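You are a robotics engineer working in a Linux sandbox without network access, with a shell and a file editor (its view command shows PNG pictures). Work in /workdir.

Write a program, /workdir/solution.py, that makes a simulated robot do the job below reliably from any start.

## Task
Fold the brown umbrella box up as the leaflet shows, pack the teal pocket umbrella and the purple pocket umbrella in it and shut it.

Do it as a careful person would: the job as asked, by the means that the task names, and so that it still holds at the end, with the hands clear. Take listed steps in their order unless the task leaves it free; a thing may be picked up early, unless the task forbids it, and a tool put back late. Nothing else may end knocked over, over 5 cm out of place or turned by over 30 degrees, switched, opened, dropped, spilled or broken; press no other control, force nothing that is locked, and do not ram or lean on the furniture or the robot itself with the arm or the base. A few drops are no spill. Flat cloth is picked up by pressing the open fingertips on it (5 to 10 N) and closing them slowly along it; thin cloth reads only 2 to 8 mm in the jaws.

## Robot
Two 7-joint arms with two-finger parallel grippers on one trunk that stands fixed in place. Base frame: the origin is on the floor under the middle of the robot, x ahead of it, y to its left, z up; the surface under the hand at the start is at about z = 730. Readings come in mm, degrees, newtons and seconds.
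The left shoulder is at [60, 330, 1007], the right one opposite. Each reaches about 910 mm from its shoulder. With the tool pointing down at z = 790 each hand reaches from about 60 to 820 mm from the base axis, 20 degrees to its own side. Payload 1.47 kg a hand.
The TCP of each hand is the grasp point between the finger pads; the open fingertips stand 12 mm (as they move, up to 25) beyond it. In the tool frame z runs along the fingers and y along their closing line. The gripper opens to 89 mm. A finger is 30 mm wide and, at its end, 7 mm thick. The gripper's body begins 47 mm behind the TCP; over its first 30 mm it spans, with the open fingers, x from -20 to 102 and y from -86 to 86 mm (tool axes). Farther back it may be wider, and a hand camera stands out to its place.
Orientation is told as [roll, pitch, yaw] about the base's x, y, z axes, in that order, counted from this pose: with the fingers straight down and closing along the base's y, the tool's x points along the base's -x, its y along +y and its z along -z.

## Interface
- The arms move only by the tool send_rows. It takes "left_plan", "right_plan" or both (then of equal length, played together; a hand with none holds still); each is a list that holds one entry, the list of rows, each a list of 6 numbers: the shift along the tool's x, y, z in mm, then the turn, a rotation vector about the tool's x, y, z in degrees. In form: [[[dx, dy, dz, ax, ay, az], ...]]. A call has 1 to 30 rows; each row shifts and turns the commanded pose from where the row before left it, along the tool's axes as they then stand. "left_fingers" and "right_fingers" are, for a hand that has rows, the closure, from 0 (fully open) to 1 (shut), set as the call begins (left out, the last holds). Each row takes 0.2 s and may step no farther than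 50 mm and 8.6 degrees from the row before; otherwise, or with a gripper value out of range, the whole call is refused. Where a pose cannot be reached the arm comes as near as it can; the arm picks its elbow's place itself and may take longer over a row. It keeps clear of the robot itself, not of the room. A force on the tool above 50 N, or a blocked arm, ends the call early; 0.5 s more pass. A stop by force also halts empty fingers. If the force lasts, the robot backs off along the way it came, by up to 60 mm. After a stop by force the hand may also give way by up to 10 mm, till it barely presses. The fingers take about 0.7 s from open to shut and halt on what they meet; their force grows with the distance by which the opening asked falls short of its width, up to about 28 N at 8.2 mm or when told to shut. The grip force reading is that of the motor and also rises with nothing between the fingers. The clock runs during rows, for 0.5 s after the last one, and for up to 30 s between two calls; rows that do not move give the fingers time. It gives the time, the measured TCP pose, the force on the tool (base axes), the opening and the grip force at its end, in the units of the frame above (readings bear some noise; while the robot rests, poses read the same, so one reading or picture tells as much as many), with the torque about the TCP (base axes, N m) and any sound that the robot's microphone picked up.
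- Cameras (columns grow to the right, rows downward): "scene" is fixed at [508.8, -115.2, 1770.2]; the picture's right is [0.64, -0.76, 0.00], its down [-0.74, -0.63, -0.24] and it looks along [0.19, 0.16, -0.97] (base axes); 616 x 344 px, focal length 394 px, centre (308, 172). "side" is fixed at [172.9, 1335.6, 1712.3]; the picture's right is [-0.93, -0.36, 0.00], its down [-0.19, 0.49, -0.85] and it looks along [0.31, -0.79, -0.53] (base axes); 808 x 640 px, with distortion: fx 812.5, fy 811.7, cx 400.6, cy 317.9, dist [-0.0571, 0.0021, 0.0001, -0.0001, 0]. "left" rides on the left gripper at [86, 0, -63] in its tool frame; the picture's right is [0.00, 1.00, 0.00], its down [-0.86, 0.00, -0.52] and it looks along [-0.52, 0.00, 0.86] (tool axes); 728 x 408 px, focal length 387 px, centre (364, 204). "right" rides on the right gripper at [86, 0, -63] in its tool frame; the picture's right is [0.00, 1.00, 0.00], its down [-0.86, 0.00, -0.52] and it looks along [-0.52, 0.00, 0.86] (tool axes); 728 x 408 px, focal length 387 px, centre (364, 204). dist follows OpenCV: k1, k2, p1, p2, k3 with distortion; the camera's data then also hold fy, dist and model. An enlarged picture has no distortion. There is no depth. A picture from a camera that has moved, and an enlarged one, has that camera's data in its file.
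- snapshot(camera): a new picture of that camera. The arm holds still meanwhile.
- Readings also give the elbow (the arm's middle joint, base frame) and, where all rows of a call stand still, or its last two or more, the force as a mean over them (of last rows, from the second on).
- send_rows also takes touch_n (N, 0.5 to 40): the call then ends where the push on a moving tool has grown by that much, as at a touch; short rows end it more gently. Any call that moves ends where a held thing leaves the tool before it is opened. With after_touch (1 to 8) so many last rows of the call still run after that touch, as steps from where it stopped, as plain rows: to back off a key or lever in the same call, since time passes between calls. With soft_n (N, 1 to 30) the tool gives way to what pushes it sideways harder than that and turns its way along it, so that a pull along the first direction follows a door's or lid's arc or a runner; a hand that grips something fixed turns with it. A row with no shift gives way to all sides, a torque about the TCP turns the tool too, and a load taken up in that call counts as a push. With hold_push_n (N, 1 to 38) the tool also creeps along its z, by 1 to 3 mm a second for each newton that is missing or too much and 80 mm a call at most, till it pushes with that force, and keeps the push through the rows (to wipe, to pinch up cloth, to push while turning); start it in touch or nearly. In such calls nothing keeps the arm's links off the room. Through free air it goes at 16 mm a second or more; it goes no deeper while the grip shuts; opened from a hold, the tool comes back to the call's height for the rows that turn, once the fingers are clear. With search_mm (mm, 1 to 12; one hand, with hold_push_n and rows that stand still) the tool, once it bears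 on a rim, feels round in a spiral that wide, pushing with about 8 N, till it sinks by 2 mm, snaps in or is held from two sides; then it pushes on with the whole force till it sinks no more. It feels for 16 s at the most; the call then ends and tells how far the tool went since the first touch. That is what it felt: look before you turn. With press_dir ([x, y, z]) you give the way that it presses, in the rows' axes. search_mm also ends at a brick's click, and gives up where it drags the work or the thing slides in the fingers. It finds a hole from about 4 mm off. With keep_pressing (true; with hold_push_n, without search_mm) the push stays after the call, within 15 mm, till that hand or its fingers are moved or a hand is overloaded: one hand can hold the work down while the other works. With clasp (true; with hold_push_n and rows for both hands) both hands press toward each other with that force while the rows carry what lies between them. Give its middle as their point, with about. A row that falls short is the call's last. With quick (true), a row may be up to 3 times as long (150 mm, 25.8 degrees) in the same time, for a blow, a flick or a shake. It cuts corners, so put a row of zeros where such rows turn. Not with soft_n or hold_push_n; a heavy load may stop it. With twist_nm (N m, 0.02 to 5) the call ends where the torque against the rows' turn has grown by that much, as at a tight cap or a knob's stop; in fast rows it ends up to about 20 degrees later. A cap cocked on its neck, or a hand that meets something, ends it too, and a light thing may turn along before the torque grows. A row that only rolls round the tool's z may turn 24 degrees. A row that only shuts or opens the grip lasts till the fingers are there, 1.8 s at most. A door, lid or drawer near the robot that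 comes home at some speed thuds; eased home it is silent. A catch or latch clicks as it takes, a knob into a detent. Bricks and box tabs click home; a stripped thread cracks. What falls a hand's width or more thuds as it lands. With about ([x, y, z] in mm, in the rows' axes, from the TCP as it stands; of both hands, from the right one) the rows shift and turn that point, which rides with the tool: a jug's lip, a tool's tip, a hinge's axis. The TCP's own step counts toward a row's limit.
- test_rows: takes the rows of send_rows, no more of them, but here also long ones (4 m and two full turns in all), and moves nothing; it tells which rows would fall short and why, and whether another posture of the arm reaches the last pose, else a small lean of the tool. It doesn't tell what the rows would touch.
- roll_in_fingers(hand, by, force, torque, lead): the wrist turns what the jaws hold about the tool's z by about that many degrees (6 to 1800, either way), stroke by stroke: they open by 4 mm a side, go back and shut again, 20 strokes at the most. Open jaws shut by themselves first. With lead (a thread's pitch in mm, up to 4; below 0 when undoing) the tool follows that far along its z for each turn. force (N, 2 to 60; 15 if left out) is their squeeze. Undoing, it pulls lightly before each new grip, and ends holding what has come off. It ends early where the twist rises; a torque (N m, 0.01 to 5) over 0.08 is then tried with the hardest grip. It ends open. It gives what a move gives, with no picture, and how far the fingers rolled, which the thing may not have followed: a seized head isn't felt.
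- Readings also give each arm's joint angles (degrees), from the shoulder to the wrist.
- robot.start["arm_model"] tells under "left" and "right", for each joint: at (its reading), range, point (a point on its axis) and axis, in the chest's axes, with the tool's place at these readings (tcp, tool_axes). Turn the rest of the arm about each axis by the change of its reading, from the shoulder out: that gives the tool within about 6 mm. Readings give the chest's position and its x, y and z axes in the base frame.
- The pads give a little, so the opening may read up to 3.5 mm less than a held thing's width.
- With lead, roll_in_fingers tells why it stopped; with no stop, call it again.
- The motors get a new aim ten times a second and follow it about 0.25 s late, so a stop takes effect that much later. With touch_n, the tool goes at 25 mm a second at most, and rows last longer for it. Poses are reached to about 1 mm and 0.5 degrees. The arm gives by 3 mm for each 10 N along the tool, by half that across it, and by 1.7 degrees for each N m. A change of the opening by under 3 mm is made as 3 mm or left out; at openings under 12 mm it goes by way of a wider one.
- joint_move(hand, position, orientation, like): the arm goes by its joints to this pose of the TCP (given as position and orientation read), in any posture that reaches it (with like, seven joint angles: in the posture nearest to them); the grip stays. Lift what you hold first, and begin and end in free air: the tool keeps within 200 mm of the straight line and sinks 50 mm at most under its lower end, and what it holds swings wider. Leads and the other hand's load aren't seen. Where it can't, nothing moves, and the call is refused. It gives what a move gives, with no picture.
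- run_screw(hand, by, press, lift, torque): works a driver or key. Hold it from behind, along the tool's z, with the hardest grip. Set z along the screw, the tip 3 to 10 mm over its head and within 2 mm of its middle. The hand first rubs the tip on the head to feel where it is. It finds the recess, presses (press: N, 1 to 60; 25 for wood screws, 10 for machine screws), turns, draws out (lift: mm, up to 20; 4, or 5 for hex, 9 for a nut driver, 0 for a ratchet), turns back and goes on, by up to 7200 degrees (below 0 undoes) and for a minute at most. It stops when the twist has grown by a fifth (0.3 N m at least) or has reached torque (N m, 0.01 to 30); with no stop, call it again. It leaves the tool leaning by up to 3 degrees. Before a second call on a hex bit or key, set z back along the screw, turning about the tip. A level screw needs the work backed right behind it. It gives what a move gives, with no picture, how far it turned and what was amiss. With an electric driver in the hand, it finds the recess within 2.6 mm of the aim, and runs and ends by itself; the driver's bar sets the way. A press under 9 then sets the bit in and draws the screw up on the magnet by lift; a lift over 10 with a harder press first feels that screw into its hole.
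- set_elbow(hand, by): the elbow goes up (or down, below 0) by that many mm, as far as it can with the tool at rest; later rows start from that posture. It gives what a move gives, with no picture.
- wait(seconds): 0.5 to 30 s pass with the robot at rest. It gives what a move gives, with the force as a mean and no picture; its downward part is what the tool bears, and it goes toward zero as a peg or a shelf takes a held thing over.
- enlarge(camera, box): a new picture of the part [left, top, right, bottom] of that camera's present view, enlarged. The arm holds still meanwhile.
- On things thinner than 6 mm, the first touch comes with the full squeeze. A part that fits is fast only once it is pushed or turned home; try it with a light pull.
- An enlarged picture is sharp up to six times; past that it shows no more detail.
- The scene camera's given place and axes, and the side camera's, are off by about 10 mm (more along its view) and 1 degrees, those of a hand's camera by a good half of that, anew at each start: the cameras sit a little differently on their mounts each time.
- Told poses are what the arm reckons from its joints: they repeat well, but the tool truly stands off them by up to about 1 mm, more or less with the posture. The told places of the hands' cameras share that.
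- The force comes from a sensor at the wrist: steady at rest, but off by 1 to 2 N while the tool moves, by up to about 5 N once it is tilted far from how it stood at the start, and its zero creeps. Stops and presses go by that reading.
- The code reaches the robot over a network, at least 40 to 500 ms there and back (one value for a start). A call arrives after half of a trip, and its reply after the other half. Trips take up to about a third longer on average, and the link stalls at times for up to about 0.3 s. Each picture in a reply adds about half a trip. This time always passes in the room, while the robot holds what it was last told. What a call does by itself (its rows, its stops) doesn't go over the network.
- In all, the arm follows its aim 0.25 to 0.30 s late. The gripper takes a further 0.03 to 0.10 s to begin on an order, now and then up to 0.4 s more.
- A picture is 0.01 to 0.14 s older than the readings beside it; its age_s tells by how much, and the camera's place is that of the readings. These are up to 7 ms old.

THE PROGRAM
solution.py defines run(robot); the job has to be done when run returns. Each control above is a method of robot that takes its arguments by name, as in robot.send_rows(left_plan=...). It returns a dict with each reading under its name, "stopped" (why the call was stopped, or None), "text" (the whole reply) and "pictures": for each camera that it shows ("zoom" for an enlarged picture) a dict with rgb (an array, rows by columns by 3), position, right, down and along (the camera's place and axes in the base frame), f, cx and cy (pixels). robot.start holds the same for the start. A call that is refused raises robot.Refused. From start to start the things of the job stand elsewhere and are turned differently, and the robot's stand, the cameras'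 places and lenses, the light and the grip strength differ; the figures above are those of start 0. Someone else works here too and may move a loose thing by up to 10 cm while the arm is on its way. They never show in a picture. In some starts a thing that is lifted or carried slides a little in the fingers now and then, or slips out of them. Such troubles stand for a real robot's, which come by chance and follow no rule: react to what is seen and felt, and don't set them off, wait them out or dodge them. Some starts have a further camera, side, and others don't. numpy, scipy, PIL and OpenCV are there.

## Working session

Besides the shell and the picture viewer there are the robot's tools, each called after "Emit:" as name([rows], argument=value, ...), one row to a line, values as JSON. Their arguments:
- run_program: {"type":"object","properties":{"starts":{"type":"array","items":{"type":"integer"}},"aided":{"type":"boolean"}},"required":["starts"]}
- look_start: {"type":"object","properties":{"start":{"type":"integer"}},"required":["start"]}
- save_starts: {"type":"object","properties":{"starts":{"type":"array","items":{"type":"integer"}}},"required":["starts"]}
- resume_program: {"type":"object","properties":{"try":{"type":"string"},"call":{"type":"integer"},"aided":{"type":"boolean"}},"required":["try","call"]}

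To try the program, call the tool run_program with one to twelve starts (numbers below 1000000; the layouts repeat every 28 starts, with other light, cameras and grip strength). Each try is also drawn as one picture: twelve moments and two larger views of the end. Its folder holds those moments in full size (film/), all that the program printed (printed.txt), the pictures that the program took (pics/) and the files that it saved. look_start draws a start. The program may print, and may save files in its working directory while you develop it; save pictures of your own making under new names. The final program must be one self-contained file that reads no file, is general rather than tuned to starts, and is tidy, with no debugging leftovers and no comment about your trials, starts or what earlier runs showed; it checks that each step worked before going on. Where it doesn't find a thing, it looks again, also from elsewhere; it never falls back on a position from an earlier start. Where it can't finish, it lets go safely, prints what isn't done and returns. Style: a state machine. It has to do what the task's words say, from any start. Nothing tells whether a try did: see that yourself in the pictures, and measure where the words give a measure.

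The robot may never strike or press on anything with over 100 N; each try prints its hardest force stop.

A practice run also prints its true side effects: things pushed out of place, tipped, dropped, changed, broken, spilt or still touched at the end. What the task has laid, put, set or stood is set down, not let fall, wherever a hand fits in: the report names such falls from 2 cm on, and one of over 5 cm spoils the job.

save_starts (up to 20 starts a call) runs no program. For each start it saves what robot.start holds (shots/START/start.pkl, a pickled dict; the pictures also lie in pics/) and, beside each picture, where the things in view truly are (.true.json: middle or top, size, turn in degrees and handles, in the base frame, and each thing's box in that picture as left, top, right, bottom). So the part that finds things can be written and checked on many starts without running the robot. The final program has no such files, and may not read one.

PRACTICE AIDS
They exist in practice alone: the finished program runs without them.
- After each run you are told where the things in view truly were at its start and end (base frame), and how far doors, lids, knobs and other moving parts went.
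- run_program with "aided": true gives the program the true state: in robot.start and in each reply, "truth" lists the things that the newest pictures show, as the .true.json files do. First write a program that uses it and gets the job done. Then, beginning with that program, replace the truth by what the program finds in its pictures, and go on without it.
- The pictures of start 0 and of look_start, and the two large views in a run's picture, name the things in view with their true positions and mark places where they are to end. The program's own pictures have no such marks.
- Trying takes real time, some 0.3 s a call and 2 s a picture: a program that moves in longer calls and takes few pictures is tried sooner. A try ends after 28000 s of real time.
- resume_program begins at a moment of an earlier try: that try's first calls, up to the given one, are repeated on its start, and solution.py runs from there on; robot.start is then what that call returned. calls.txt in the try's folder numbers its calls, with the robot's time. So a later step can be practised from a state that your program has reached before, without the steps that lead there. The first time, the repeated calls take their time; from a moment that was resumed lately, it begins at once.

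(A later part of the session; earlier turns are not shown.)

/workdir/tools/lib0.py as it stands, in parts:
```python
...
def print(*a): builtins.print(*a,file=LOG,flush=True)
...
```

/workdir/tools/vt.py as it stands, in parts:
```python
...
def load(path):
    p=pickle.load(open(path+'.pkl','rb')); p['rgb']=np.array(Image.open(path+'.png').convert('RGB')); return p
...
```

View /workdir/runs/032_start6/film.png

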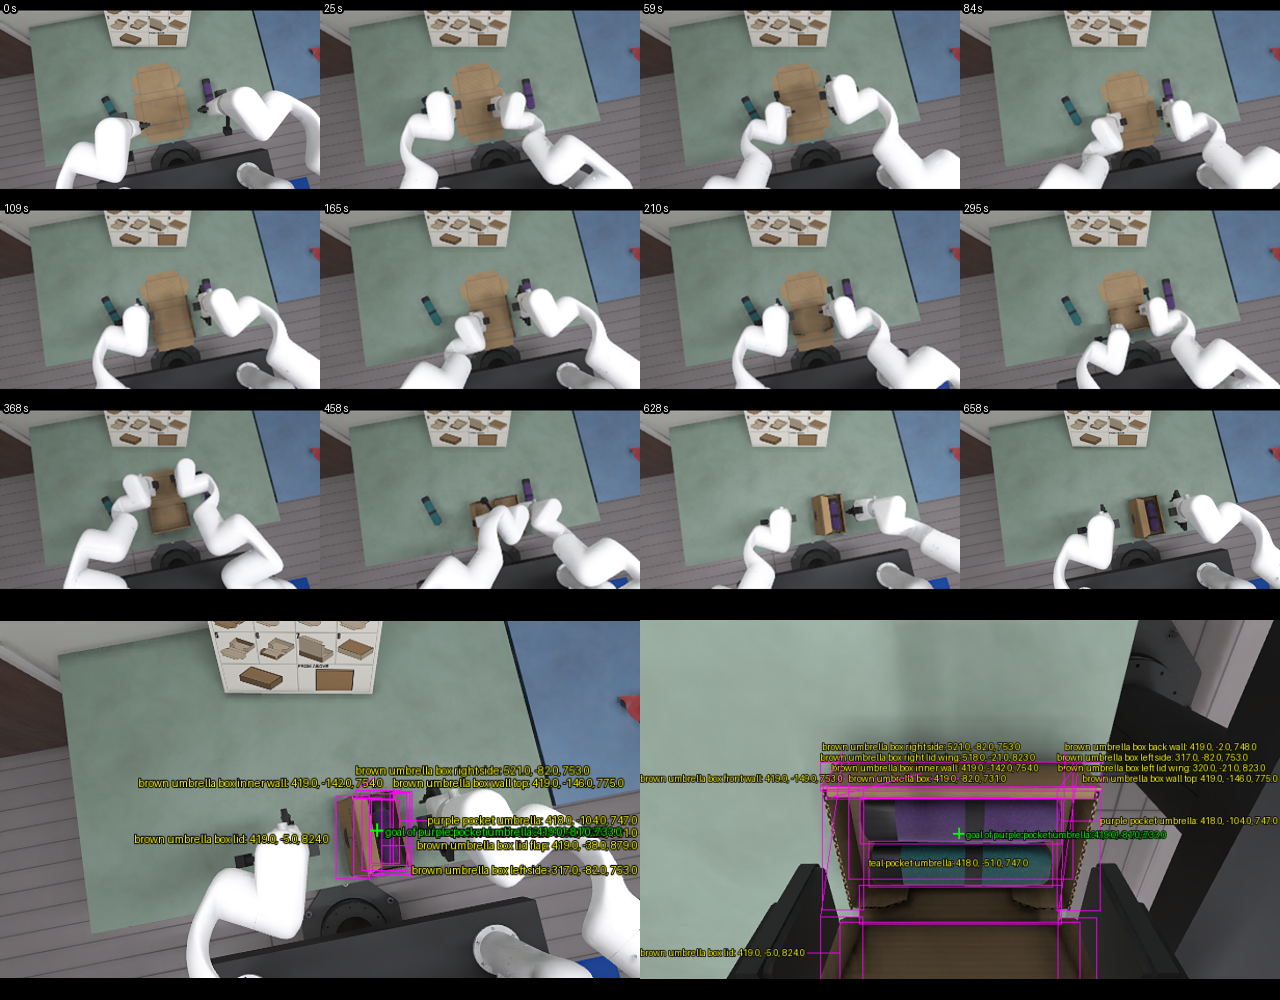

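```bash
cd /workdir; tail -25 runs/030_start6/log.txt | cut -c1-230; echo; tail -12 runs/029_start6/log.txt | cut -c1-230; awk '/def close|def shut/{c=1} c' runs/030_start6/solution.py | head -50 | cut -c1-220
```

```text
90 l t436 at 67.4,-0.8,148.4 cmd 66.9,0.0,147.3 F 1.1,-0.1,0.4 bw=83 fw=89 iw=92 lfe=90 llw=80 ls=89 lid=10 lf=88 rfe=90 rlw=82 rs=89 wt=87 box=0,0,1/90/0
L60 l t439 at -14.6,-0.9,94.6 cmd -15.0,-0.0,93.0 F 0.6,0.3,2.4 bw=91 lbe=90 llw=86 lid=53 rbe=90 rlw=86 box=-16,-1,1/90/0
L70 l t440 at -21.3,-0.9,79.2 cmd -22.2,-0.0,78.1 F 0.7,0.1,0.7 llw=87 lid=68 rlw=87 box=-1,0,1/90/0
guide r t442 at -54.7,0.1,62.5 cmd -54.0,-0.0,63.0 F -1.3,-0.1,0.1 lf=102
L75 l t443 at -24.0,-0.8,71.3 cmd -24.8,-0.0,70.2 F 2.5,-0.5,2.4 lid=74 lf=101
L79 l t444 at -26.1,-0.9,67.6 cmd -26.4,-0.0,63.8 F 3.4,0.3,4.8 lid=76 lf=100
away r t446 at -100.7,0.3,69.6 cmd -100.0,-0.0,70.0 F 0.1,0.1,-0.1 lid=78 lf=97
L83 l t447 at -26.6,-0.5,58.6 cmd -27.5,-0.0,57.3 F 0.6,0.0,0.7 bw=90 lid=82 lf=96
L87 l t448 at -27.6,-0.8,52.0 cmd -28.2,-0.0,50.7 F -0.4,-0.2,1.6 bw=91 lid=86 lf=94
L90 l t450 at -27.6,-0.7,46.8 cmd -28.4,-0.0,45.7 F -0.9,-0.0,1.0 lid=89 lf=91
L92 l t451 at -27.7,-0.7,44.9 cmd -28.4,-0.0,42.4 F 0.2,0.2,3.3 lid=90 lf=90
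L94 l t452 at -27.6,-0.6,42.5 cmd -28.3,-0.0,39.1 F 1.1,1.6,5.6 llw=88 lid=92 lf=88 rlw=88
held l t458 at -27.6,-0.7,42.5 cmd -28.3,-0.0,39.1 F 1.0,1.5,5.7 
up10 l t459 at -27.1,-0.7,49.8 cmd -28.3,-0.0,49.1 F 0.1,0.0,-0.5 bw=87 llw=87 lid=91 rlw=87
free l t460 at -27.3,-0.3,169.6 cmd -28.3,-0.0,169.1 F 0.3,-0.1,0.0 
free l t471 at -27.5,-0.6,169.6 cmd -28.3,-0.0,169.1 F 0.1,0.0,-0.2 

L55 l t439 at -15.1,0.1,105.0 cmd -15.0,-0.0,104.5 F 1.0,0.2,0.7 llw=86 lid=51 rlw=86
L68 l t440 at -26.1,-0.0,85.1 cmd -26.4,-0.0,84.2 F 0.9,-0.9,1.0 llw=87 lid=65 rlw=87
L68 l t447 at -26.1,0.2,84.7 cmd -26.4,-0.0,84.2 F 0.6,0.1,0.5 lid=67 box=0,0,1/90/0
L68 l t448 at -21.1,-0.4,85.3 cmd -20.4,-0.0,84.2 F -0.2,-0.3,1.4 bw=90 lid=66
L68 l t449 at -13.9,-0.6,84.7 cmd -14.4,-0.0,84.2 F 0.5,-0.9,1.0 lid=64
L74 l t450 at -18.1,0.2,74.8 cmd -18.1,-0.0,74.0 F 0.6,0.3,1.5 bw=91 lid=71
L79 l t452 at -22.1,-1.8,71.6 cmd -22.3,-0.0,65.3 F 3.9,1.2,8.7 iw=91 lid=73 lf=87 wt=88 box=-3,-1,1/90/0
L84 l t453 at -28.4,-4.2,71.3 cmd -27.7,-0.0,56.5 F 8.2,3.4,22.8 box=-9,-4,1/90/0
held l t459 at -27.7,-1.2,58.7 cmd -27.7,-0.0,56.5 F 6.5,2.4,20.1 lid=81 lf=58
up10 l t461 at -26.8,0.2,66.6 cmd -27.7,-0.0,66.5 F 0.7,0.0,0.2 bw=90 lid=76 lf=71
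free l t462 at -27.4,0.3,186.9 cmd -27.7,-0.0,186.5 F 0.2,-0.2,-0.5 bw=50 llw=80 lid=44 rlw=83
free l t472 at -27.6,0.2,186.8 cmd -27.7,-0.0,186.5 F 0.2,-0.0,-0.3 
def shut(b,h):
    o=(-15,0,24)
    P=lambda u,z:pose(b,(u,0,z),180,off=o)
    G=lambda u,z:pose(b,(u,0,z),-360,(-25,0),off=o)
    def A(phi,pre): a=np.radians(phi); return P(66.6+167.3*np.cos(a)+1.3*np.sin(a)-pre,167.3*np.sin(a)-20)
    b.go(**{h:[P(230,160),P(215,80)],h[0]+'f':1.0},right=[G(-110,120),G(-90,63)],rf=1.0)
    b.go(**{h:[A(p,1) for p in (40,45,50,55,60,70,80,90)]},step=20); sa(b,h,o,'90')
    def L(lam,back=0,rho=95):
        a=np.radians(lam); return P(66.6+back-rho*np.sin(a)+1.3*np.cos(a),44.4+rho*np.cos(a)+1.3*np.sin(a))
    b.go(**{h:[L(x) for x in (10,20,30,40,50,60)]},step=15); sa(b,h,o,'L60'); refit(b)
    b.go(**{h:[L(70)]*2},step=15); sa(b,h,o,'L70')
    b.go(right=[G(-70,63),G(-54,63),G(-54,63)],step=8); sa(b,'right',o,'guide')
    for i,lam in enumerate([75,79,83,87,90,92,94]):
        if lam==83: b.go(right=[G(-70,63),G(-100,70)],step=15); sa(b,'right',o,'away')
        b.go(**{h:[L(lam)]*2},step=15); sa(b,h,o,'L%d'%lam)
        if lam in (79,92): zoom(b,'z%d'%i,(0,0,50),110)
        if np.linalg.norm(force(b,h))>20: break
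    wait(b,5); sa(b,h,o,'held')
    b.go(**{h:shifted(b,h,(0,0,10))},step=3); sa(b,h,o,'up10')
    b.go(**{h:shifted(b,h,(0,0,120))}); sa(b,h,o,'free'); wait(b,10); sa(b,h,o,'free'); zoom(b,'z20',(0,0,50),110)
def run(robot):
    b=Bot(robot); b.snap('scene'); b.snap('left'); setup(b)
    b.go(left=pose(b,(260,0,200),180),right=pose(b,(-160,0,200),-360))
    shut(b,'left')
```

```bash
cd /workdir; cat > tools/st.py <<'E'
"""st.py RUN pattern keys : running truth state at lines matching the pattern"""
import sys,re
keys=sys.argv[3].split(); S={}
for l in open(f'/workdir/runs/{sys.argv[1]}/log.txt'):
    if l.startswith('   #'): S.update(re.findall(r'(\w+)=(\S+)',l))
    if re.search(sys.argv[2],l): print(sys.argv[1][4:],l.strip()[:int(sys.argv[4]) if len(sys.argv)>4 else 24],'|',' '.join(f'{k}={S.get(k,0)}' for k in keys))
E
for s in 0 3 6 11 21 5 9 17; do python3 tools/st.py 032_start$s "==== shut" "fw wt iw ls rs lwg rwg f bw lid box teal purple" | head -1;  done; grep -n "heard" runs/032_start*/log.txt | cut -c1-200; grep -n "llw\|lf=" runs/030_start6/log.txt | head -3 | cut -c1-250
```

```text
start0 ==== shut call 285 t609  | fw=89 wt=86 iw=93 ls=89 rs=89 lwg=86 rwg=84 f=89 bw=41 lid=5 box=521,-118,731/91/0 teal=521,-81,747/0/0 purple=520,-137,747/1/0
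start3 ==== shut call 307 t715  | fw=89 wt=87 iw=92 ls=89 rs=90 lwg=84 rwg=85 f=89 bw=42 lid=6 box=522,72,731/-90/0 teal=522,92,747/0/0 purple=520,36,747/0/0
start6 ==== shut call 285 t547  | fw=89 wt=84 iw=95 ls=89 rs=89 lwg=84 rwg=84 f=89 bw=39 lid=5 box=421,-90,731/91/0 teal=419,-53,747/1/0 purple=420,-112,747/1/0
start11 ==== shut call 286 t585  | fw=89 wt=85 iw=94 ls=89 rs=90 lwg=83 rwg=85 f=89 bw=41 lid=5 box=470,14,731/-90/0 teal=469,32,747/0/0 purple=469,-22,747/0/0
start21 ==== shut call 299 t616  | fw=89 wt=85 iw=94 ls=89 rs=90 lwg=85 rwg=81 f=89 bw=41 lid=5 box=519,-93,731/90/0 teal=517,-56,747/0/0 purple=520,-115,747/0/0
start5 ==== shut call 286 t641  | fw=89 wt=86 iw=93 ls=89 rs=89 lwg=85 rwg=84 f=89 bw=41 lid=4 box=469,73,731/-90/0 teal=470,93,747/0/0 purple=468,38,747/0/0
start9 ==== shut call 285 t550  | fw=89 wt=86 iw=93 ls=89 rs=90 lwg=84 rwg=84 f=89 bw=40 lid=4 box=419,88,731/-90/0 teal=419,109,747/1/0 purple=418,51,747/0/0
start17 ==== shut call 294 t562  | fw=89 wt=86 iw=93 ls=89 rs=89 lwg=84 rwg=84 f=88 bw=40 lid=4 box=471,-14,731/90/0 teal=471,23,747/0/0 purple=471,-33,747/0/0
runs/032_start0/log.txt:208:   #143 t325 L -61.6,40.3,47.0 F0.4,1.0,2.1 g0/21N STOP touch [heard: click, click] fw=89 iw=92 wt=87
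runs/032_start11/log.txt:209:   #144 t315 L -61.7,39.8,46.7 F-1.1,0.4,1.1 g0/21N STOP touch [heard: click, click] fw=89 iw=94 wt=85 box=476,-91,731/1/0
runs/032_start17/log.txt:208:   #143 t289 L -61.0,39.6,46.6 F-0.5,0.8,1.4 g0/20N STOP touch [heard: click, click] fw=89 iw=93 wt=86
runs/032_start21/log.txt:208:   #143 t324 L -61.5,39.9,46.5 F-1.1,0.6,1.2 g0/16N STOP touch [heard: click, click] iw=94 wt=85
runs/032_start3/log.txt:208:   #143 t355 L -61.3,39.5,45.7 F0.0,-0.2,0.9 g0/17N STOP touch [heard: click, click] fw=89 iw=92 wt=87
runs/032_start5/log.txt:209:   #144 t345 L -61.2,40.2,46.1 F-0.2,0.5,1.9 g0/21N STOP touch [heard: click, click] fw=89 iw=92 wt=86
runs/032_start6/log.txt:208:   #143 t292 L -61.2,39.9,46.8 F-1.3,0.2,2.0 g0/21N STOP touch [heard: click, click] fw=89 iw=95 wt=84
runs/032_start9/log.txt:208:   #143 t290 L -61.6,40.4,46.3 F-0.2,0.7,1.7 g0/19N STOP touch [heard: click, click] fw=89 iw=93 wt=86
1:90 l t436 at 67.4,-0.8,148.4 cmd 66.9,0.0,147.3 F 1.1,-0.1,0.4 bw=83 fw=89 iw=92 lfe=90 llw=80 ls=89 lid=10 lf=88 rfe=90 rlw=82 rs=89 wt=87 box=0,0,1/90/0
2:L60 l t439 at -14.6,-0.9,94.6 cmd -15.0,-0.0,93.0 F 0.6,0.3,2.4 bw=91 lbe=90 llw=86 lid=53 rbe=90 rlw=86 box=-16,-1,1/90/0
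3:L70 l t440 at -21.3,-0.9,79.2 cmd -22.2,-0.0,78.1 F 0.7,0.1,0.7 llw=87 lid=68 rlw=87 box=-1,0,1/90/0
```

```bash
cd /workdir; for s in 11 21 5 9 17; do echo "--- $s"; awk '/==== shut/{c++} c==1' runs/032_start$s/log.txt | sed -n 8,11p | cut -c1-250; done; ls runs/030_start6; python3 - <<'E'
import json,glob
f=sorted(glob.glob('/workdir/shots/6/pics/*scene.true.json'))[0]
for t in json.load(open(f))['things']:
    if t['name'] in('brown umbrella box','brown umbrella box lid','brown umbrella box lid flap','brown umbrella box inside','brown umbrella box left lid wing'): print(t)
E
```

```text
--- 11
   #293 t605 R -13.3,-0.2,42.4 F1.5,-1.6,7.5 g0 f=89 lwg=88 lid=92 rwg=88 teal=469,33,747/1/0
   #294 t610 R -13.4,-0.1,42.4 F1.4,-1.4,7.4 g0 
   #295 t612 R -13.0,-0.7,49.7 F0.0,0.1,0.6 g0 bw=88 lwg=87 lid=90 rwg=87
   #296 t614 R -13.4,-1.3,149.2 F-0.2,0.5,0.0 g0 bw=52 lwg=83 lid=54 rwg=85
--- 21
let_go(right)
   #304 t630 R -93.4,-4.4,95.0 F0.2,-0.6,0.0 g0 fw=89 lbe=91 box=531,-103,731/85/0 teal=532,-66,747/-6/0 purple=529,-125,747/-5/0
==== look_round call 304 t630 cpu19 None
==== inspect call 304 t630 cpu19 
--- 5
   #293 t663 R -12.9,0.6,42.7 F-0.1,0.7,2.0 g0 STOP touch f=90 lwg=88 lid=92 rwg=88
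   #294 t669 R -12.9,0.6,42.8 F-0.0,0.2,1.8 g0 bw=90
   #295 t671 R -12.5,0.5,52.8 F-0.1,0.3,0.9 g0 bw=87 lwg=87 lid=89 rwg=87
   #296 t673 R -13.0,0.3,152.3 F-0.4,-0.0,0.4 g0 bw=52 lwg=85 lid=55 rwg=85
--- 9
   #292 t569 R -12.4,0.4,42.5 F-2.3,0.8,5.1 g0 bw=90 f=89 lwg=88 lid=93 rwg=88
   #293 t575 R -12.2,0.4,42.4 F-1.1,0.3,5.5 g0 f=88 ls=90
   #294 t577 R -13.1,-0.4,49.9 F-0.3,0.6,0.2 g0 bw=88 f=89 lwg=87 lid=90 rwg=87 purple=418,51,747/0/0
   #295 t579 R -13.2,-0.5,150.0 F-0.6,0.1,0.2 g0 bw=51 ls=89 lwg=84 lid=55 rwg=84
--- 17
   #301 t581 L -13.6,-0.2,42.3 F1.3,1.6,6.5 g0 bw=91 f=88 lwg=88 lid=92 rwg=88
   #302 t586 L -13.7,-0.3,42.3 F1.3,1.4,6.4 g0 
   #303 t588 L -13.6,-0.0,49.5 F0.2,0.2,-0.2 g0 bw=87 lwg=87 lid=91 rwg=87
   #304 t589 L -13.1,0.5,148.6 F-0.0,0.1,-0.8 g0 bw=52 lwg=85 lid=54 rwg=84
calls.txt
data.pkl
film
film.png
log.txt
pics
printed.txt
solution.py
z1.pkl
z1.png
z20.pkl
z20.png
z5.pkl
z5.png
{'name': 'brown umbrella box', 'centre': [475.0, 56.0, 731.0], 'size': [203.0, 133.0, 3.0], 'yaw': -90.0, 'tilt': 0, 'foot_top_z': [730.0, 733.0], 'box': [271, 165, 350, 222]}
{'name': 'brown umbrella box inside', 'top': [476.0, 56.0, 733.0], 'size': [176.0, 96.0], 'yaw': -90.0}
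{'name': 'brown umbrella box left lid wing', 'centre': [649.0, 168.0, 731.0], 'handles': [[659.0, 179.0, 731.0]], 'moves': 'turns', 'axis': [1.0, -0.01, 0.0], 'pivot': [646.0, 153.0, 731.0], 'now': 0.0, 'shut_open': [90.0, 0.0], 'box': [252, 124, 270, 161]}
```

```bash
cd /workdir; grep -B3 -A6 UNSURE runs/032_start6/log.txt | cut -c1-220 | head -24; echo ......; awk '/==== pack/{c++} c==1' runs/032_start3/log.txt | cut -c1-200 | grep -v "pic " ; awk '/==== pack/{c++} c==2' runs/032_start3/log.txt | grep -A8 "==== inspect" | head -9| cut -c1-220
```

```text
   #296 t577 L 214.9,-0.3,207.3 F-0.3,-0.3,0.0 g88 R -100.9,0.5,177.2 F0.0,0.6,-0.3 g89 
   #297 pic left 
   #298 pic right 
   fit 419.7,-94.2,729.9,91.1 err -1.2,1.4/0.1 UNSURE sd 0.4,0.2,0.2 ag 0.00,0.60 b=0 fw=90(+1) wt=90(+6) iw=90(-5) bw=99(+47) lid=91(+37) f=87(-2) ls=90(+1) lfe=90(+0) lbe=92(+2) lwg=86(+2) lt=0 rs=90(+1) rfe=90(+0) rbe
   fit 419.7,-94.2,729.9,91.1 err -1.1,1.3/0.1 sure sd 0.3,0.2,0.2 ag 1.00,1.00 b=0 fw=90(+1) wt=90(+6) iw=90(-5) bw=59(+7) lid=44(-11) f=87(-2) ls=90(+1) lfe=90(+0) lbe=92(+2) lwg=86(+2) lt=0 rs=90(+1) rfe=90(+0) rbe=91
==== shut call 298 t577 cpu19 None
   #299 t580 L 240.5,-0.6,70.6 F0.3,-0.1,-0.1 g0 R -83.7,0.5,53.0 F0.0,0.5,0.0 g0 rbe=88
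   #300 t582 R -83.9,0.6,26.7 F0.1,-0.0,-0.2 g0 lbe=88
   #301 t588 L 19.2,-10.0,128.1 F3.5,0.5,1.5 g0 STOP stopped in row 25 (left hand): the force on the tool passed its limit at 58 N (the reading bw=65 fw=90 ls=90 lid=63 rs=90 box=429,-108,731/86/0 teal=430,-75,747/-4/0 p
get_clear()
--
   #304 t592 L 215.0,0.0,206.6 F-0.2,-0.1,-0.6 g89 R -100.8,-0.9,177.2 F0.3,-0.0,-0.3 g89 rbe=90
   #305 pic left 
   #306 pic right 
   fit 428.0,-107.0,729.9,86.2 err -1.0,1.0/0.2 UNSURE sd 0.3,0.2,0.2 ag 0.07,0.66 b=0 fw=90(+1) wt=90(+6) iw=90(-5) bw=99(+47) lid=91(+36) f=87(-2) ls=90(+0) lfe=90(+0) lbe=92(+4) lwg=86(+2) lt=0 rs=90(+0) rfe=90(+0) rb
   fit 428.2,-106.9,729.9,86.2 err -1.0,0.8/0.2 sure sd 0.3,0.2,0.2 ag 1.00,0.99 b=0 fw=90(+1) wt=90(+6) iw=90(-5) bw=58(+6) lid=45(-9) f=87(-2) ls=90(+0) lfe=90(+0) lbe=92(+4) lwg=85(+1) lt=0 rs=90(+0) rfe=90(+0) rbe=92
==== bring call 306 t592 cpu20 None
slide(right -270 418,-83,730,90 100)
   #307 t596 R -63.4,0.1,60.0 F-0.1,-0.1,-0.2 g40 
   #308 t598 R -63.1,0.2,32.8 F-0.2,-0.0,0.1 g40 lbe=90
   #309 t600 R -63.1,0.1,31.8 F0.0,0.2,0.5 g10 fw=90 iw=96 box=429,-107,731/86/0 teal=430,-74,747/-4/0
--
   #321 t625 L 215.2,-0.3,207.3 F-0.2,-0.3,-0.2 g89 R -100.8,-0.2,176.3 F-0.1,0.3,-0.1 g89 
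   #322 pic left 
......
==== pack call 260 t624 cpu17 purple
grasp(purple)
find_umbrella(purple)
   #261 t630 L -100.7,0.6,177.0 F-0.0,0.4,-0.3 g89 R 406.8,126.9,187.1 F-0.1,0.2,0.1 g89 
   -> [ 607.1 -342.4  730.1   36.5] err -0.4,1.0/-0.5
   #263 t634 R 406.3,86.4,58.6 F0.1,0.1,0.3 g70 
   #264 t636 R 406.5,86.6,13.0 F0.2,0.2,0.4 g70 
   #265 t639 R 406.2,86.2,8.8 F0.2,0.4,0.6 g46 purple=606,-341,744/37/0
carry(521,36,753,0,0,-180)
   #267 t644 L -232.9,-0.9,176.7 F-0.0,0.3,-0.6 g89 R 27.9,-1.5,180.2 F0.1,0.3,-1.2 g46 purple=519,37,915/0/0
   #269 t647 R 27.5,-1.4,64.6 F0.2,0.1,-1.3 g46 purple=519,38,800/0/0
   #270 t650 R 28.3,-1.3,16.6 F-0.0,0.2,-1.4 g46 purple=519,37,752/0/0
   #271 t651 R 40.8,-0.8,17.0 F-0.0,0.2,-1.4 g46 lbe=86 rbe=86 purple=520,24,752/0/0
set_down(521,23,753,0,0,-180)
   #272 t653 R 40.9,-0.8,12.0 F0.2,0.2,-1.4 g46 STOP touch purple=520,24,747/0/0
   #273 t655 R 40.8,-0.7,12.7 F0.1,0.2,0.1 g51 
   #274 t656 R 41.6,-1.2,58.2 F0.3,-0.1,0.0 g51 
   #275 t658 R 40.4,-0.9,187.8 F0.3,0.0,0.1 g51 
find_umbrella(purple)
   #276 t662 L 41.3,41.0,188.3 F0.3,0.1,-0.9 g89 R 301.5,-0.5,196.2 F-0.1,0.1,-0.1 g51 
   -> [518.6  23.6 730.1 359.9] err -1.4,-0.4/-0.1
==== inspect call 277 t662 cpu17 
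find_box()
   #278 t666 L -99.8,0.1,176.9 F0.2,0.3,-0.7 g89 R 214.7,-0.4,207.3 F0.2,0.1,0.2 g89 
   fit 521.6,64.3,730.1,-90.1 err 0.7,-0.4/-0.1 sure sd 0.3,0.3,0.2 ag 1.00,0.97 b=0 fw=90(+1) wt=90(+3) iw=90(-2) bw=45(-0) lid=7(+0) f=88(-1) ls=90(+1) lfe=90(+0) lbe=87(+2) lwg=86(+2) lt=0 rs=90(+0
==== inspect call 297 t699 cpu18 
find_box()
   #298 t704 L -100.9,-0.0,176.8 F0.2,0.4,-0.3 g89 R 215.5,0.3,207.0 F0.2,0.1,0.1 g89 
   #299 pic left 
   #300 pic right 
   fit 521.6,71.7,730.1,-90.3 err 0.3,-0.4/-0.3 sure sd 0.3,0.3,0.2 ag 0.97,0.96 b=0 fw=90(+1) wt=90(+3) iw=90(-2) bw=27(-14) lid=25(+19) f=87(-2) ls=90(+1) lfe=90(+0) lbe=87(+2) lwg=84(-0) lt=0 rs=90(+0) rfe=90(+0) rbe=
==== back_wall call 300 t704 cpu19 None
hold(left -20 0)
   #301 t708 L -19.8,0.7,44.8 F-0.0,0.3,-0.1 g0 
```

```bash
cd /workdir; for s in 0 3 6 11 21 5 9 17; do grep -h "calib" runs/032_start$s/log.txt | sed 's/.*err/err/' ; awk '/==== pack/{c++} /==== shut/{exit} c>=1' runs/032_start$s/log.txt | grep "  fit\|->" | sed 's/.*err/err/; s/[lr]be=[0-9]*([-+0-9]*)//g' | cut -c1-150 | tr '\n' ';' ; echo; done; awk '/==== wing/{c++} c==1' runs/032_start17/log.txt | cut -c1-200 | head -30
```

```text
err -0.6,0.4/0.2 sd 0.6,0.7,1.0 ag 1.00,1.00,1.00,0.99,1.00,1.00,1.00,1.00
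err -0.2,0.2/-0.5;err -0.7,0.6/0.0;err 0.4,-1.3/-0.3 sure sd 0.3,0.2,0.2 ag 0.98,1.00 b=0 fw=90(+1) wt=90(+4) iw=90(-3) bw=43(-2) lid=8(+2) f=88(-1) ls=90(+1) lfe=90(+0)  lwg=86(+0) lt=;err 0.7,0.4/-0.1;err -0.4,0.8/-0.5;err 0.7,-0.6/-0.2 sure sd 0.3,0.2,0.2 ag 0.96,1.00 b=0 fw=90(+1) wt=90(+4) iw=90(-3) bw=39(-2) lid=7(+2) f=88(-1) ls=90(+1) lfe=90(+0)  lwg=86(+0) lt=;
err -0.6,0.1/-0.7 sd 0.6,0.8,1.0 ag 0.94,1.00,1.00,1.00,1.00,0.99,1.00,1.00
err -0.4,1.0/-0.5;err -1.4,-0.4/-0.1;err 0.7,-0.4/-0.1 sure sd 0.3,0.3,0.2 ag 1.00,0.97 b=0 fw=90(+1) wt=90(+3) iw=90(-2) bw=45(-0) lid=7(+0) f=88(-1) ls=90(+1) lfe=90(+0)  lwg=86(+2) lt=;err -0.8,-0.6/-0.9;err -2.1,-1.7/-0.0;err 0.3,-0.4/-0.3 sure sd 0.3,0.3,0.2 ag 0.97,0.96 b=0 fw=90(+1) wt=90(+3) iw=90(-2) bw=27(-14) lid=25(+19) f=87(-2) ls=90(+1) lfe=90(+0)  lwg=84(-0) ;err 0.1,-0.1/-0.2 sure sd 0.3,0.2,0.2 ag 0.97,1.00 b=0 fw=90(+1) wt=90(+3) iw=90(-2) bw=30(-12) lid=21(+15) f=86(-3) ls=90(+1) lfe=90(+0)  lwg=79(-5) ;
err -1.9,0.1/-0.2 sd 0.7,0.7,1.0 ag 1.00,0.96,1.00,1.00,1.00,0.92,1.00,1.00
err -0.9,0.3/0.0;err -0.9,0.7/0.1;err -0.8,1.1/-0.1 sure sd 0.3,0.2,0.2 ag 1.00,1.00 b=0 fw=90(+1) wt=90(+6) iw=90(-5) bw=43(-1) lid=7(+1) f=87(-2) ls=90(+1) lfe=90(+0)  lwg=86(+2) lt=;err 0.1,1.4/0.9;err -0.1,0.7/0.3;err -0.8,1.5/0.0 sure sd 0.3,0.2,0.1 ag 1.00,1.00 b=0 fw=90(+1) wt=90(+6) iw=90(-5) bw=39(+0) lid=4(-0) f=87(-2) ls=90(+1) lfe=90(+0)  lwg=86(+2) lt=0;
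err -0.0,-0.3/0.3 sd 0.7,0.7,1.0 ag 1.00,1.00,1.00,1.00,1.00,1.00,1.00,1.00
err 0.6,0.4/-0.0;err -0.6,0.3/0.6;err -0.1,0.3/0.5 sure sd 0.3,0.3,0.2 ag 1.00,1.00 b=0 fw=90(+1) wt=90(+5) iw=90(-4) bw=43(-1) lid=7(+2) f=87(-2) ls=90(+1) lfe=90(+0)  lwg=84(+2) lt=0;err 1.0,-0.2/-0.1;err -0.5,-0.6/0.7;err -0.0,-0.4/0.4 sure sd 0.3,0.3,0.2 ag 1.00,0.98 b=0 fw=90(+1) wt=90(+5) iw=90(-4) bw=40(-1) lid=6(+1) f=87(-1) ls=90(+1) lfe=90(+0)  lwg=84(+1) lt=;
err -0.8,-0.0/0.2 sd 0.6,0.7,1.0 ag 0.93,1.00,1.00,0.99,1.00,1.00,1.00,1.00
err 0.3,-0.2/0.3;err -0.9,0.1/-0.3;err -0.0,-0.5/0.4 sure sd 0.3,0.2,0.2 ag 1.00,0.99 b=0 fw=90(+1) wt=90(+4) iw=90(-4) bw=41(-3) lid=9(+4) f=89(+1) ls=90(+1) lfe=90(+0)  lwg=85(+1) lt=;err 0.8,0.6/-0.1;err 0.0,0.3/0.2;err 0.3,-0.1/0.3 sure sd 0.3,0.2,0.2 ag 0.90,0.97 b=0 fw=90(+1) wt=90(+5) iw=90(-4) bw=21(-20) lid=31(+26) f=90(+1) ls=90(+1) lfe=90(+0)  lwg=86(+1) l;err -0.1,-0.3/0.3 sure sd 0.3,0.2,0.2 ag 0.95,0.96 b=0 fw=90(+1) wt=90(+5) iw=90(-4) bw=25(-16) lid=26(+21) f=90(+1) ls=90(+1) lfe=90(+0)  lwg=86(+1) ;err 0.1,-0.1/0.3 sure sd 0.3,0.2,0.2 ag 0.97,0.96 b=0 fw=90(+1) wt=90(+5) iw=90(-4) bw=29(-12) lid=21(+16) f=89(-0) ls=90(+1) lfe=90(+0)  lwg=86(+2) l;
err 0.4,-0.3/-0.2 sd 0.7,0.7,1.0 ag 1.00,1.00,1.00,1.00,0.99,1.00,1.00,1.00
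err 0.7,0.6/-0.2;err -0.4,-0.7/-0.7;err 1.0,0.0/-0.5 sure sd 0.3,0.2,0.2 ag 1.00,1.00 b=0 fw=90(+1) wt=90(+4) iw=90(-3) bw=42(-2) lid=7(+2) f=89(+0) ls=90(+1) lfe=90(+0)  lwg=86(+1) lt=0;err -0.1,-0.3/-0.8;err -1.6,-1.6/0.1;err -0.0,0.2/-0.5 sure sd 0.3,0.2,0.1 ag 1.00,1.00 b=0 fw=90(+1) wt=90(+4) iw=90(-3) bw=39(-1) lid=6(+2) f=88(-1) ls=90(+1) lfe=90(+0)  lwg=86(+1) lt=;
err -0.7,-0.8/-0.1 sd 0.6,0.7,1.0 ag 1.00,1.00,1.00,1.00,0.96,1.00,1.00,0.99
err 1.0,0.5/-0.1;err -1.3,0.1/-0.4;err 0.0,-0.4/-0.2 sure sd 0.3,0.2,0.2 ag 1.00,1.00 b=0 fw=90(+1) wt=90(+4) iw=90(-3) bw=42(-2) lid=7(+2) f=87(-2) ls=90(+1) lfe=90(+0)  lwg=86(+2) lt=;err -0.2,-0.6/-0.2;err -1.3,-0.4/0.3;err 0.3,-0.2/0.7 sure sd 0.3,0.3,0.2 ag 1.00,1.00 b=0 fw=90(+1) wt=90(+4) iw=90(-3) bw=40(+0) lid=4(-0) f=88(-1) ls=90(+1) lfe=90(+0)  lwg=85(+2) lt=0;
err -0.5,0.2/-0.5 sd 0.6,0.7,1.0 ag 0.99,1.00,1.00,0.99,1.00,1.00,1.00,1.00
err 0.3,-0.5/-0.5;err -1.4,1.0/-0.5;err 0.7,-0.2/-0.2 sure sd 0.3,0.2,0.2 ag 0.99,1.00 b=0 fw=90(+1) wt=90(+4) iw=90(-3) bw=43(-1) lid=7(+2) f=88(-0) ls=90(+1) lfe=90(+0)  lwg=85(+0) lt=;err -0.3,1.0/-0.7;err -1.3,0.5/-0.4;err 1.1,0.4/-0.2 sure sd 0.3,0.2,0.2 ag 1.00,1.00 b=0 fw=90(+1) wt=90(+4) iw=90(-3) bw=40(-0) lid=5(+0) f=87(-0) ls=90(+1) lfe=90(+0)  lwg=85(+0) lt=0;
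==== wing call 149 t298 cpu12 left
hold(right 175 -35)
   #150 t300 R 174.6,-35.9,44.1 F-0.1,-0.1,-0.4 g0 
   #151 t303 R 174.8,-35.6,7.6 F-0.3,-0.2,0.5 g0 STOP touch box=480,102,732/0/0
   #152 t305 R 176.6,-34.4,7.0 F-3.8,-2.3,10.2 g0 box=482,102,732/0/0
   #153 t307 R 176.8,-34.3,6.9 F-2.0,-1.5,26.2 g0 
check_box(left)
   #154 pic left 
   fit 480.9,103.4,730.0,0.1 err -1.1,1.4/0.1 sure sd 0.2,0.4,0.1 ag 1.00 b=0 fw=90(+1) wt=90(+4) iw=90(-3) bw=0(+0) lid=0(-0) f=0(-0) ls=90(+1) lfe=90(+0) lbe=88(-1) lwg=0(+0) lt=0 rs=90(+0) rfe=90(+
fold_up(left 34 270 142 40 26)
   #155 t310 L 183.5,153.2,40.9 F-0.3,0.3,-0.4 g40 
   #156 t313 L 183.6,152.9,0.6 F0.6,0.4,1.0 g40 STOP touch 
   #157 t314 L 183.5,146.9,0.5 F-0.1,9.5,0.9 g40 
   #158 t316 L 181.5,146.8,4.2 F0.5,9.0,-0.4 g40 lwg=9
   #159 t319 L 183.2,112.3,24.8 F0.2,4.1,0.9 g40 lwg=90
   #160 t321 L 183.1,94.0,17.7 F0.5,4.8,1.2 g40 lwg=141
   #161 t323 L 183.0,93.1,16.6 F-0.0,4.0,1.9 g40 lwg=144
   #162 t325 L 182.8,92.9,17.4 F0.5,3.1,1.2 g40 
   #163 t327 L 182.8,92.9,17.4 F0.5,3.0,1.2 g40 
   #164 t329 L 182.8,92.9,17.4 F0.5,3.1,1.1 g40 
   #165 t332 L 181.7,134.2,74.6 F0.3,0.5,-0.5 g40 lwg=85
let_go(right)
   #166 t334 R 169.4,-39.7,68.4 F-0.4,-0.1,0.1 g0 
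==== inspect call 166 t334 cpu12 
find_box()
   #167 t335 L 30.2,134.8,175.4 F0.0,0.6,-0.7 g89 R 30.2,-135.5,176.3 F-0.3,0.2,0.0 g89 
   #168 pic left 
   #169 pic right 
   fit 481.4,102.5,730.0,0.2 err -0.6,0.5/0.2 sure sd 0.2,0.2,0.1 ag 1.00,1.00 b=0 fw=90(+1) wt=90(+4) iw=90(-3) bw=0(+0) lid=0(-0) f=0(-0) ls=90(+1) lfe=90(+0) lbe=89(-1) lwg=86(+1) lt=0 rs=90(+0) rf
==== bring call 169 t335 cpu13 right
```

```bash
cd /workdir; python3 tools/st.py 032_start17 "^====|^[a-z_]*\(" "box" 40 | awk -F'|' '{if($2!=p)print; p=$2}' | head -40;  awk '/==== pack/{c++} c==2' runs/032_start3/log.txt | cut -c1-200 | grep -v "pic " | sed -n 9,19p; awk '/==== lock/{c++} c==1' runs/032_start17/log.txt | cut -c1-200 | grep -v "pic \|fit" | sed -n 1,27p
```

```text
start17 ==== survey call 0 t0 cpu1 None | box=0
start17 ==== inspect call 12 t14 cpu6 | box=522,124,731/19/0
start17 check_box(left) | box=523,125,731/19/0
start17 let_go(right) | box=524,123,731/19/0
start17 let_go(left) | box=469,86,732/0/0
start17 check_box(right) | box=470,85,731/0/0
start17 let_go(left) | box=470,87,731/0/0
start17 check_box(left) | box=471,88,731/0/0
start17 ==== inspect call 81 t154 cpu9 | box=470,87,731/0/0
start17 check_box(right) | box=471,87,731/0/0
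start17 ==== inspect call 101 t202 cpu10 | box=470,88,732/0/0
start17 check_box(left) | box=473,89,731/0/0
start17 let_go(right) | box=476,92,731/0/0
start17 ==== inspect call 120 t250 cpu11 | box=476,95,731/0/0
start17 check_box(left) | box=478,97,731/0/0
start17 let_go(right) | box=479,99,731/0/0
start17 ==== inspect call 146 t294 cpu12 | box=480,101,731/0/0
start17 check_box(left) | box=482,102,732/0/0
start17 let_go(right) | box=469,84,732/0/0
start17 check_box(right) | box=471,84,732/0/0
start17 let_go(right) | box=468,-8,732/90/0
start17 check_box(left) | box=469,-7,731/90/0
start17 let_go(right) | box=470,-9,732/90/0
start17 check_box(left) | box=472,-8,731/90/0
start17 ==== inspect call 251 t498 cpu16 | box=472,-9,731/90/0
start17 set_down(472,33,753,0,0,180) | box=472,-7,731/90/0
start17 set_down(472,-29,753,0,0,-180) | box=472,-8,731/90/0
start17 find_umbrella(purple) | box=471,-14,731/90/0
start17 get_clear() | box=480,-28,731/84/0
start17 let_go(right) | box=480,-27,731/84/0
start17 ==== look_round call 312 t604 cpu19 None | box=480,-26,731/84/0
start17 get_clear() | box=488,-40,731/78/0
start17 let_go(right) | box=488,-38,731/78/0
start17 let_go(right) | box=468,-8,731/90/0
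start17 get_clear() | box=477,-20,731/84/0
start17 let_go(right) | box=477,-18,731/84/0
carry(522,80,753,0,0,180)
   #287 t684 L -16.0,-0.2,71.7 F-0.1,-0.0,-2.1 g46 R 243.9,-0.3,207.4 F0.1,0.0,0.1 g89 teal=522,81,805/1/0
   #289 t686 L -17.0,0.2,65.9 F0.1,0.1,-2.0 g46 teal=522,82,799/1/0
   #290 t689 L -16.0,-0.6,30.0 F0.2,0.3,-2.3 g46 teal=522,81,763/1/0
   #291 t690 L -23.0,0.6,30.2 F0.8,0.3,-2.0 g46 teal=523,87,763/1/0 purple=520,25,747/0/0
set_down(522,87,753,0,0,180)
   #292 t693 L -23.6,-0.0,13.7 F0.2,0.3,-0.6 g46 STOP touch bw=44 box=522,67,731/-90/0 teal=522,88,747/1/0 purple=520,26,747/0/0
   #293 t694 L -23.4,-0.2,14.1 F0.8,0.1,-0.8 g50 bw=43 lbe=85 box=522,68,731/-90/0 teal=522,89,747/0/0 purple=520,27,747/0/0
   #294 t696 L -23.5,0.2,59.7 F0.2,0.1,-0.8 g51 bw=42 box=522,72,731/-90/0 teal=522,92,747/0/0 purple=520,36,747/0/0
   #295 t698 L -23.8,-0.2,189.2 F-0.1,0.3,-0.4 g51 
find_umbrella(teal)
==== lock call 123 t253 cpu11 left
hold_side(right)
   #124 t257 R 24.6,-103.6,59.2 F0.2,0.1,0.1 g34 
   #125 t260 R 25.3,-103.2,9.8 F-0.3,0.2,0.3 g34 
   #126 t261 R 25.0,-101.2,9.5 F-0.2,0.1,0.1 g14 
   #127 t262 R 24.9,-101.1,3.0 F0.0,0.0,0.3 g14 STOP touch 
   #128 t264 R 25.3,-100.9,3.3 F-0.3,0.2,0.1 g3 rfe=87 rs=90 box=477,96,732/0/0
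   #129 t266 R 27.3,-99.8,3.0 F-4.9,-3.3,16.7 g3 box=478,97,731/0/0
check_box(left)
lock_front(left)
   #131 t268 L -95.4,28.1,80.4 F-0.4,0.3,-0.8 g50/0N box=479,97,731/0/0
   #132 t272 L -63.4,27.9,39.1 F1.4,1.1,6.6 g51/2N fw=73 iw=48 lfe=91 ls=90 rfe=88 wt=72
   #133 t273 L -58.8,28.0,38.0 F-0.4,2.6,10.0 g42/4N fw=74 iw=53 lfe=90 rfe=89 wt=68
   #134 t274 L -56.0,28.0,30.8 F-1.1,-0.2,1.5 g30/3N STOP left fw=85 lfe=89 ls=89 wt=79
   #135 t275 L -55.3,27.9,31.3 F0.2,0.6,2.1 g32/0N iw=48 wt=80
   #136 t277 L -56.1,27.9,15.8 F1.3,1.3,1.6 g32/1N fw=88 iw=56 rbe=89 rfe=90 wt=93
   #137 t278 L -58.4,27.4,9.0 F1.7,0.1,1.7 g32/1N iw=60 lfe=90 ls=90 wt=96
   #138 t279 L -62.3,28.4,10.1 F-7.2,3.0,7.3 g13/28N fw=91 iw=111 ls=89 wt=69 box=481,98,731/-1/0
   #139 t283 L -63.1,27.8,9.7 F5.1,-1.5,-1.1 g10/28N fw=90 iw=110 wt=70 box=479,98,732/1/0
   #140 t284 L -63.7,27.9,9.9 F0.2,0.3,-0.7 g40/0N iw=104 wt=75 box=479,99,731/1/0
   #141 t285 L -62.4,39.9,62.2 F0.2,0.3,-0.7 g40/0N iw=103 wt=76
   #142 t287 L -62.6,40.0,61.8 F0.1,0.1,-0.6 g0/22N 
   #143 t289 L -61.0,39.6,46.6 F-0.5,0.8,1.4 g0/20N STOP touch [heard: click, click] fw=89 iw=93 wt=86
   #144 t291 L -61.6,69.2,89.6 F-0.1,0.7,-0.8 g0/21N box=479,99,731/0/0
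let_go(right)
   #145 t292 R 27.7,-101.5,-0.8 F-0.2,-1.1,14.4 g35 box=480,101,731/0/0
   #146 t294 R 24.5,-102.7,85.2 F0.0,0.0,0.1 g33 
```

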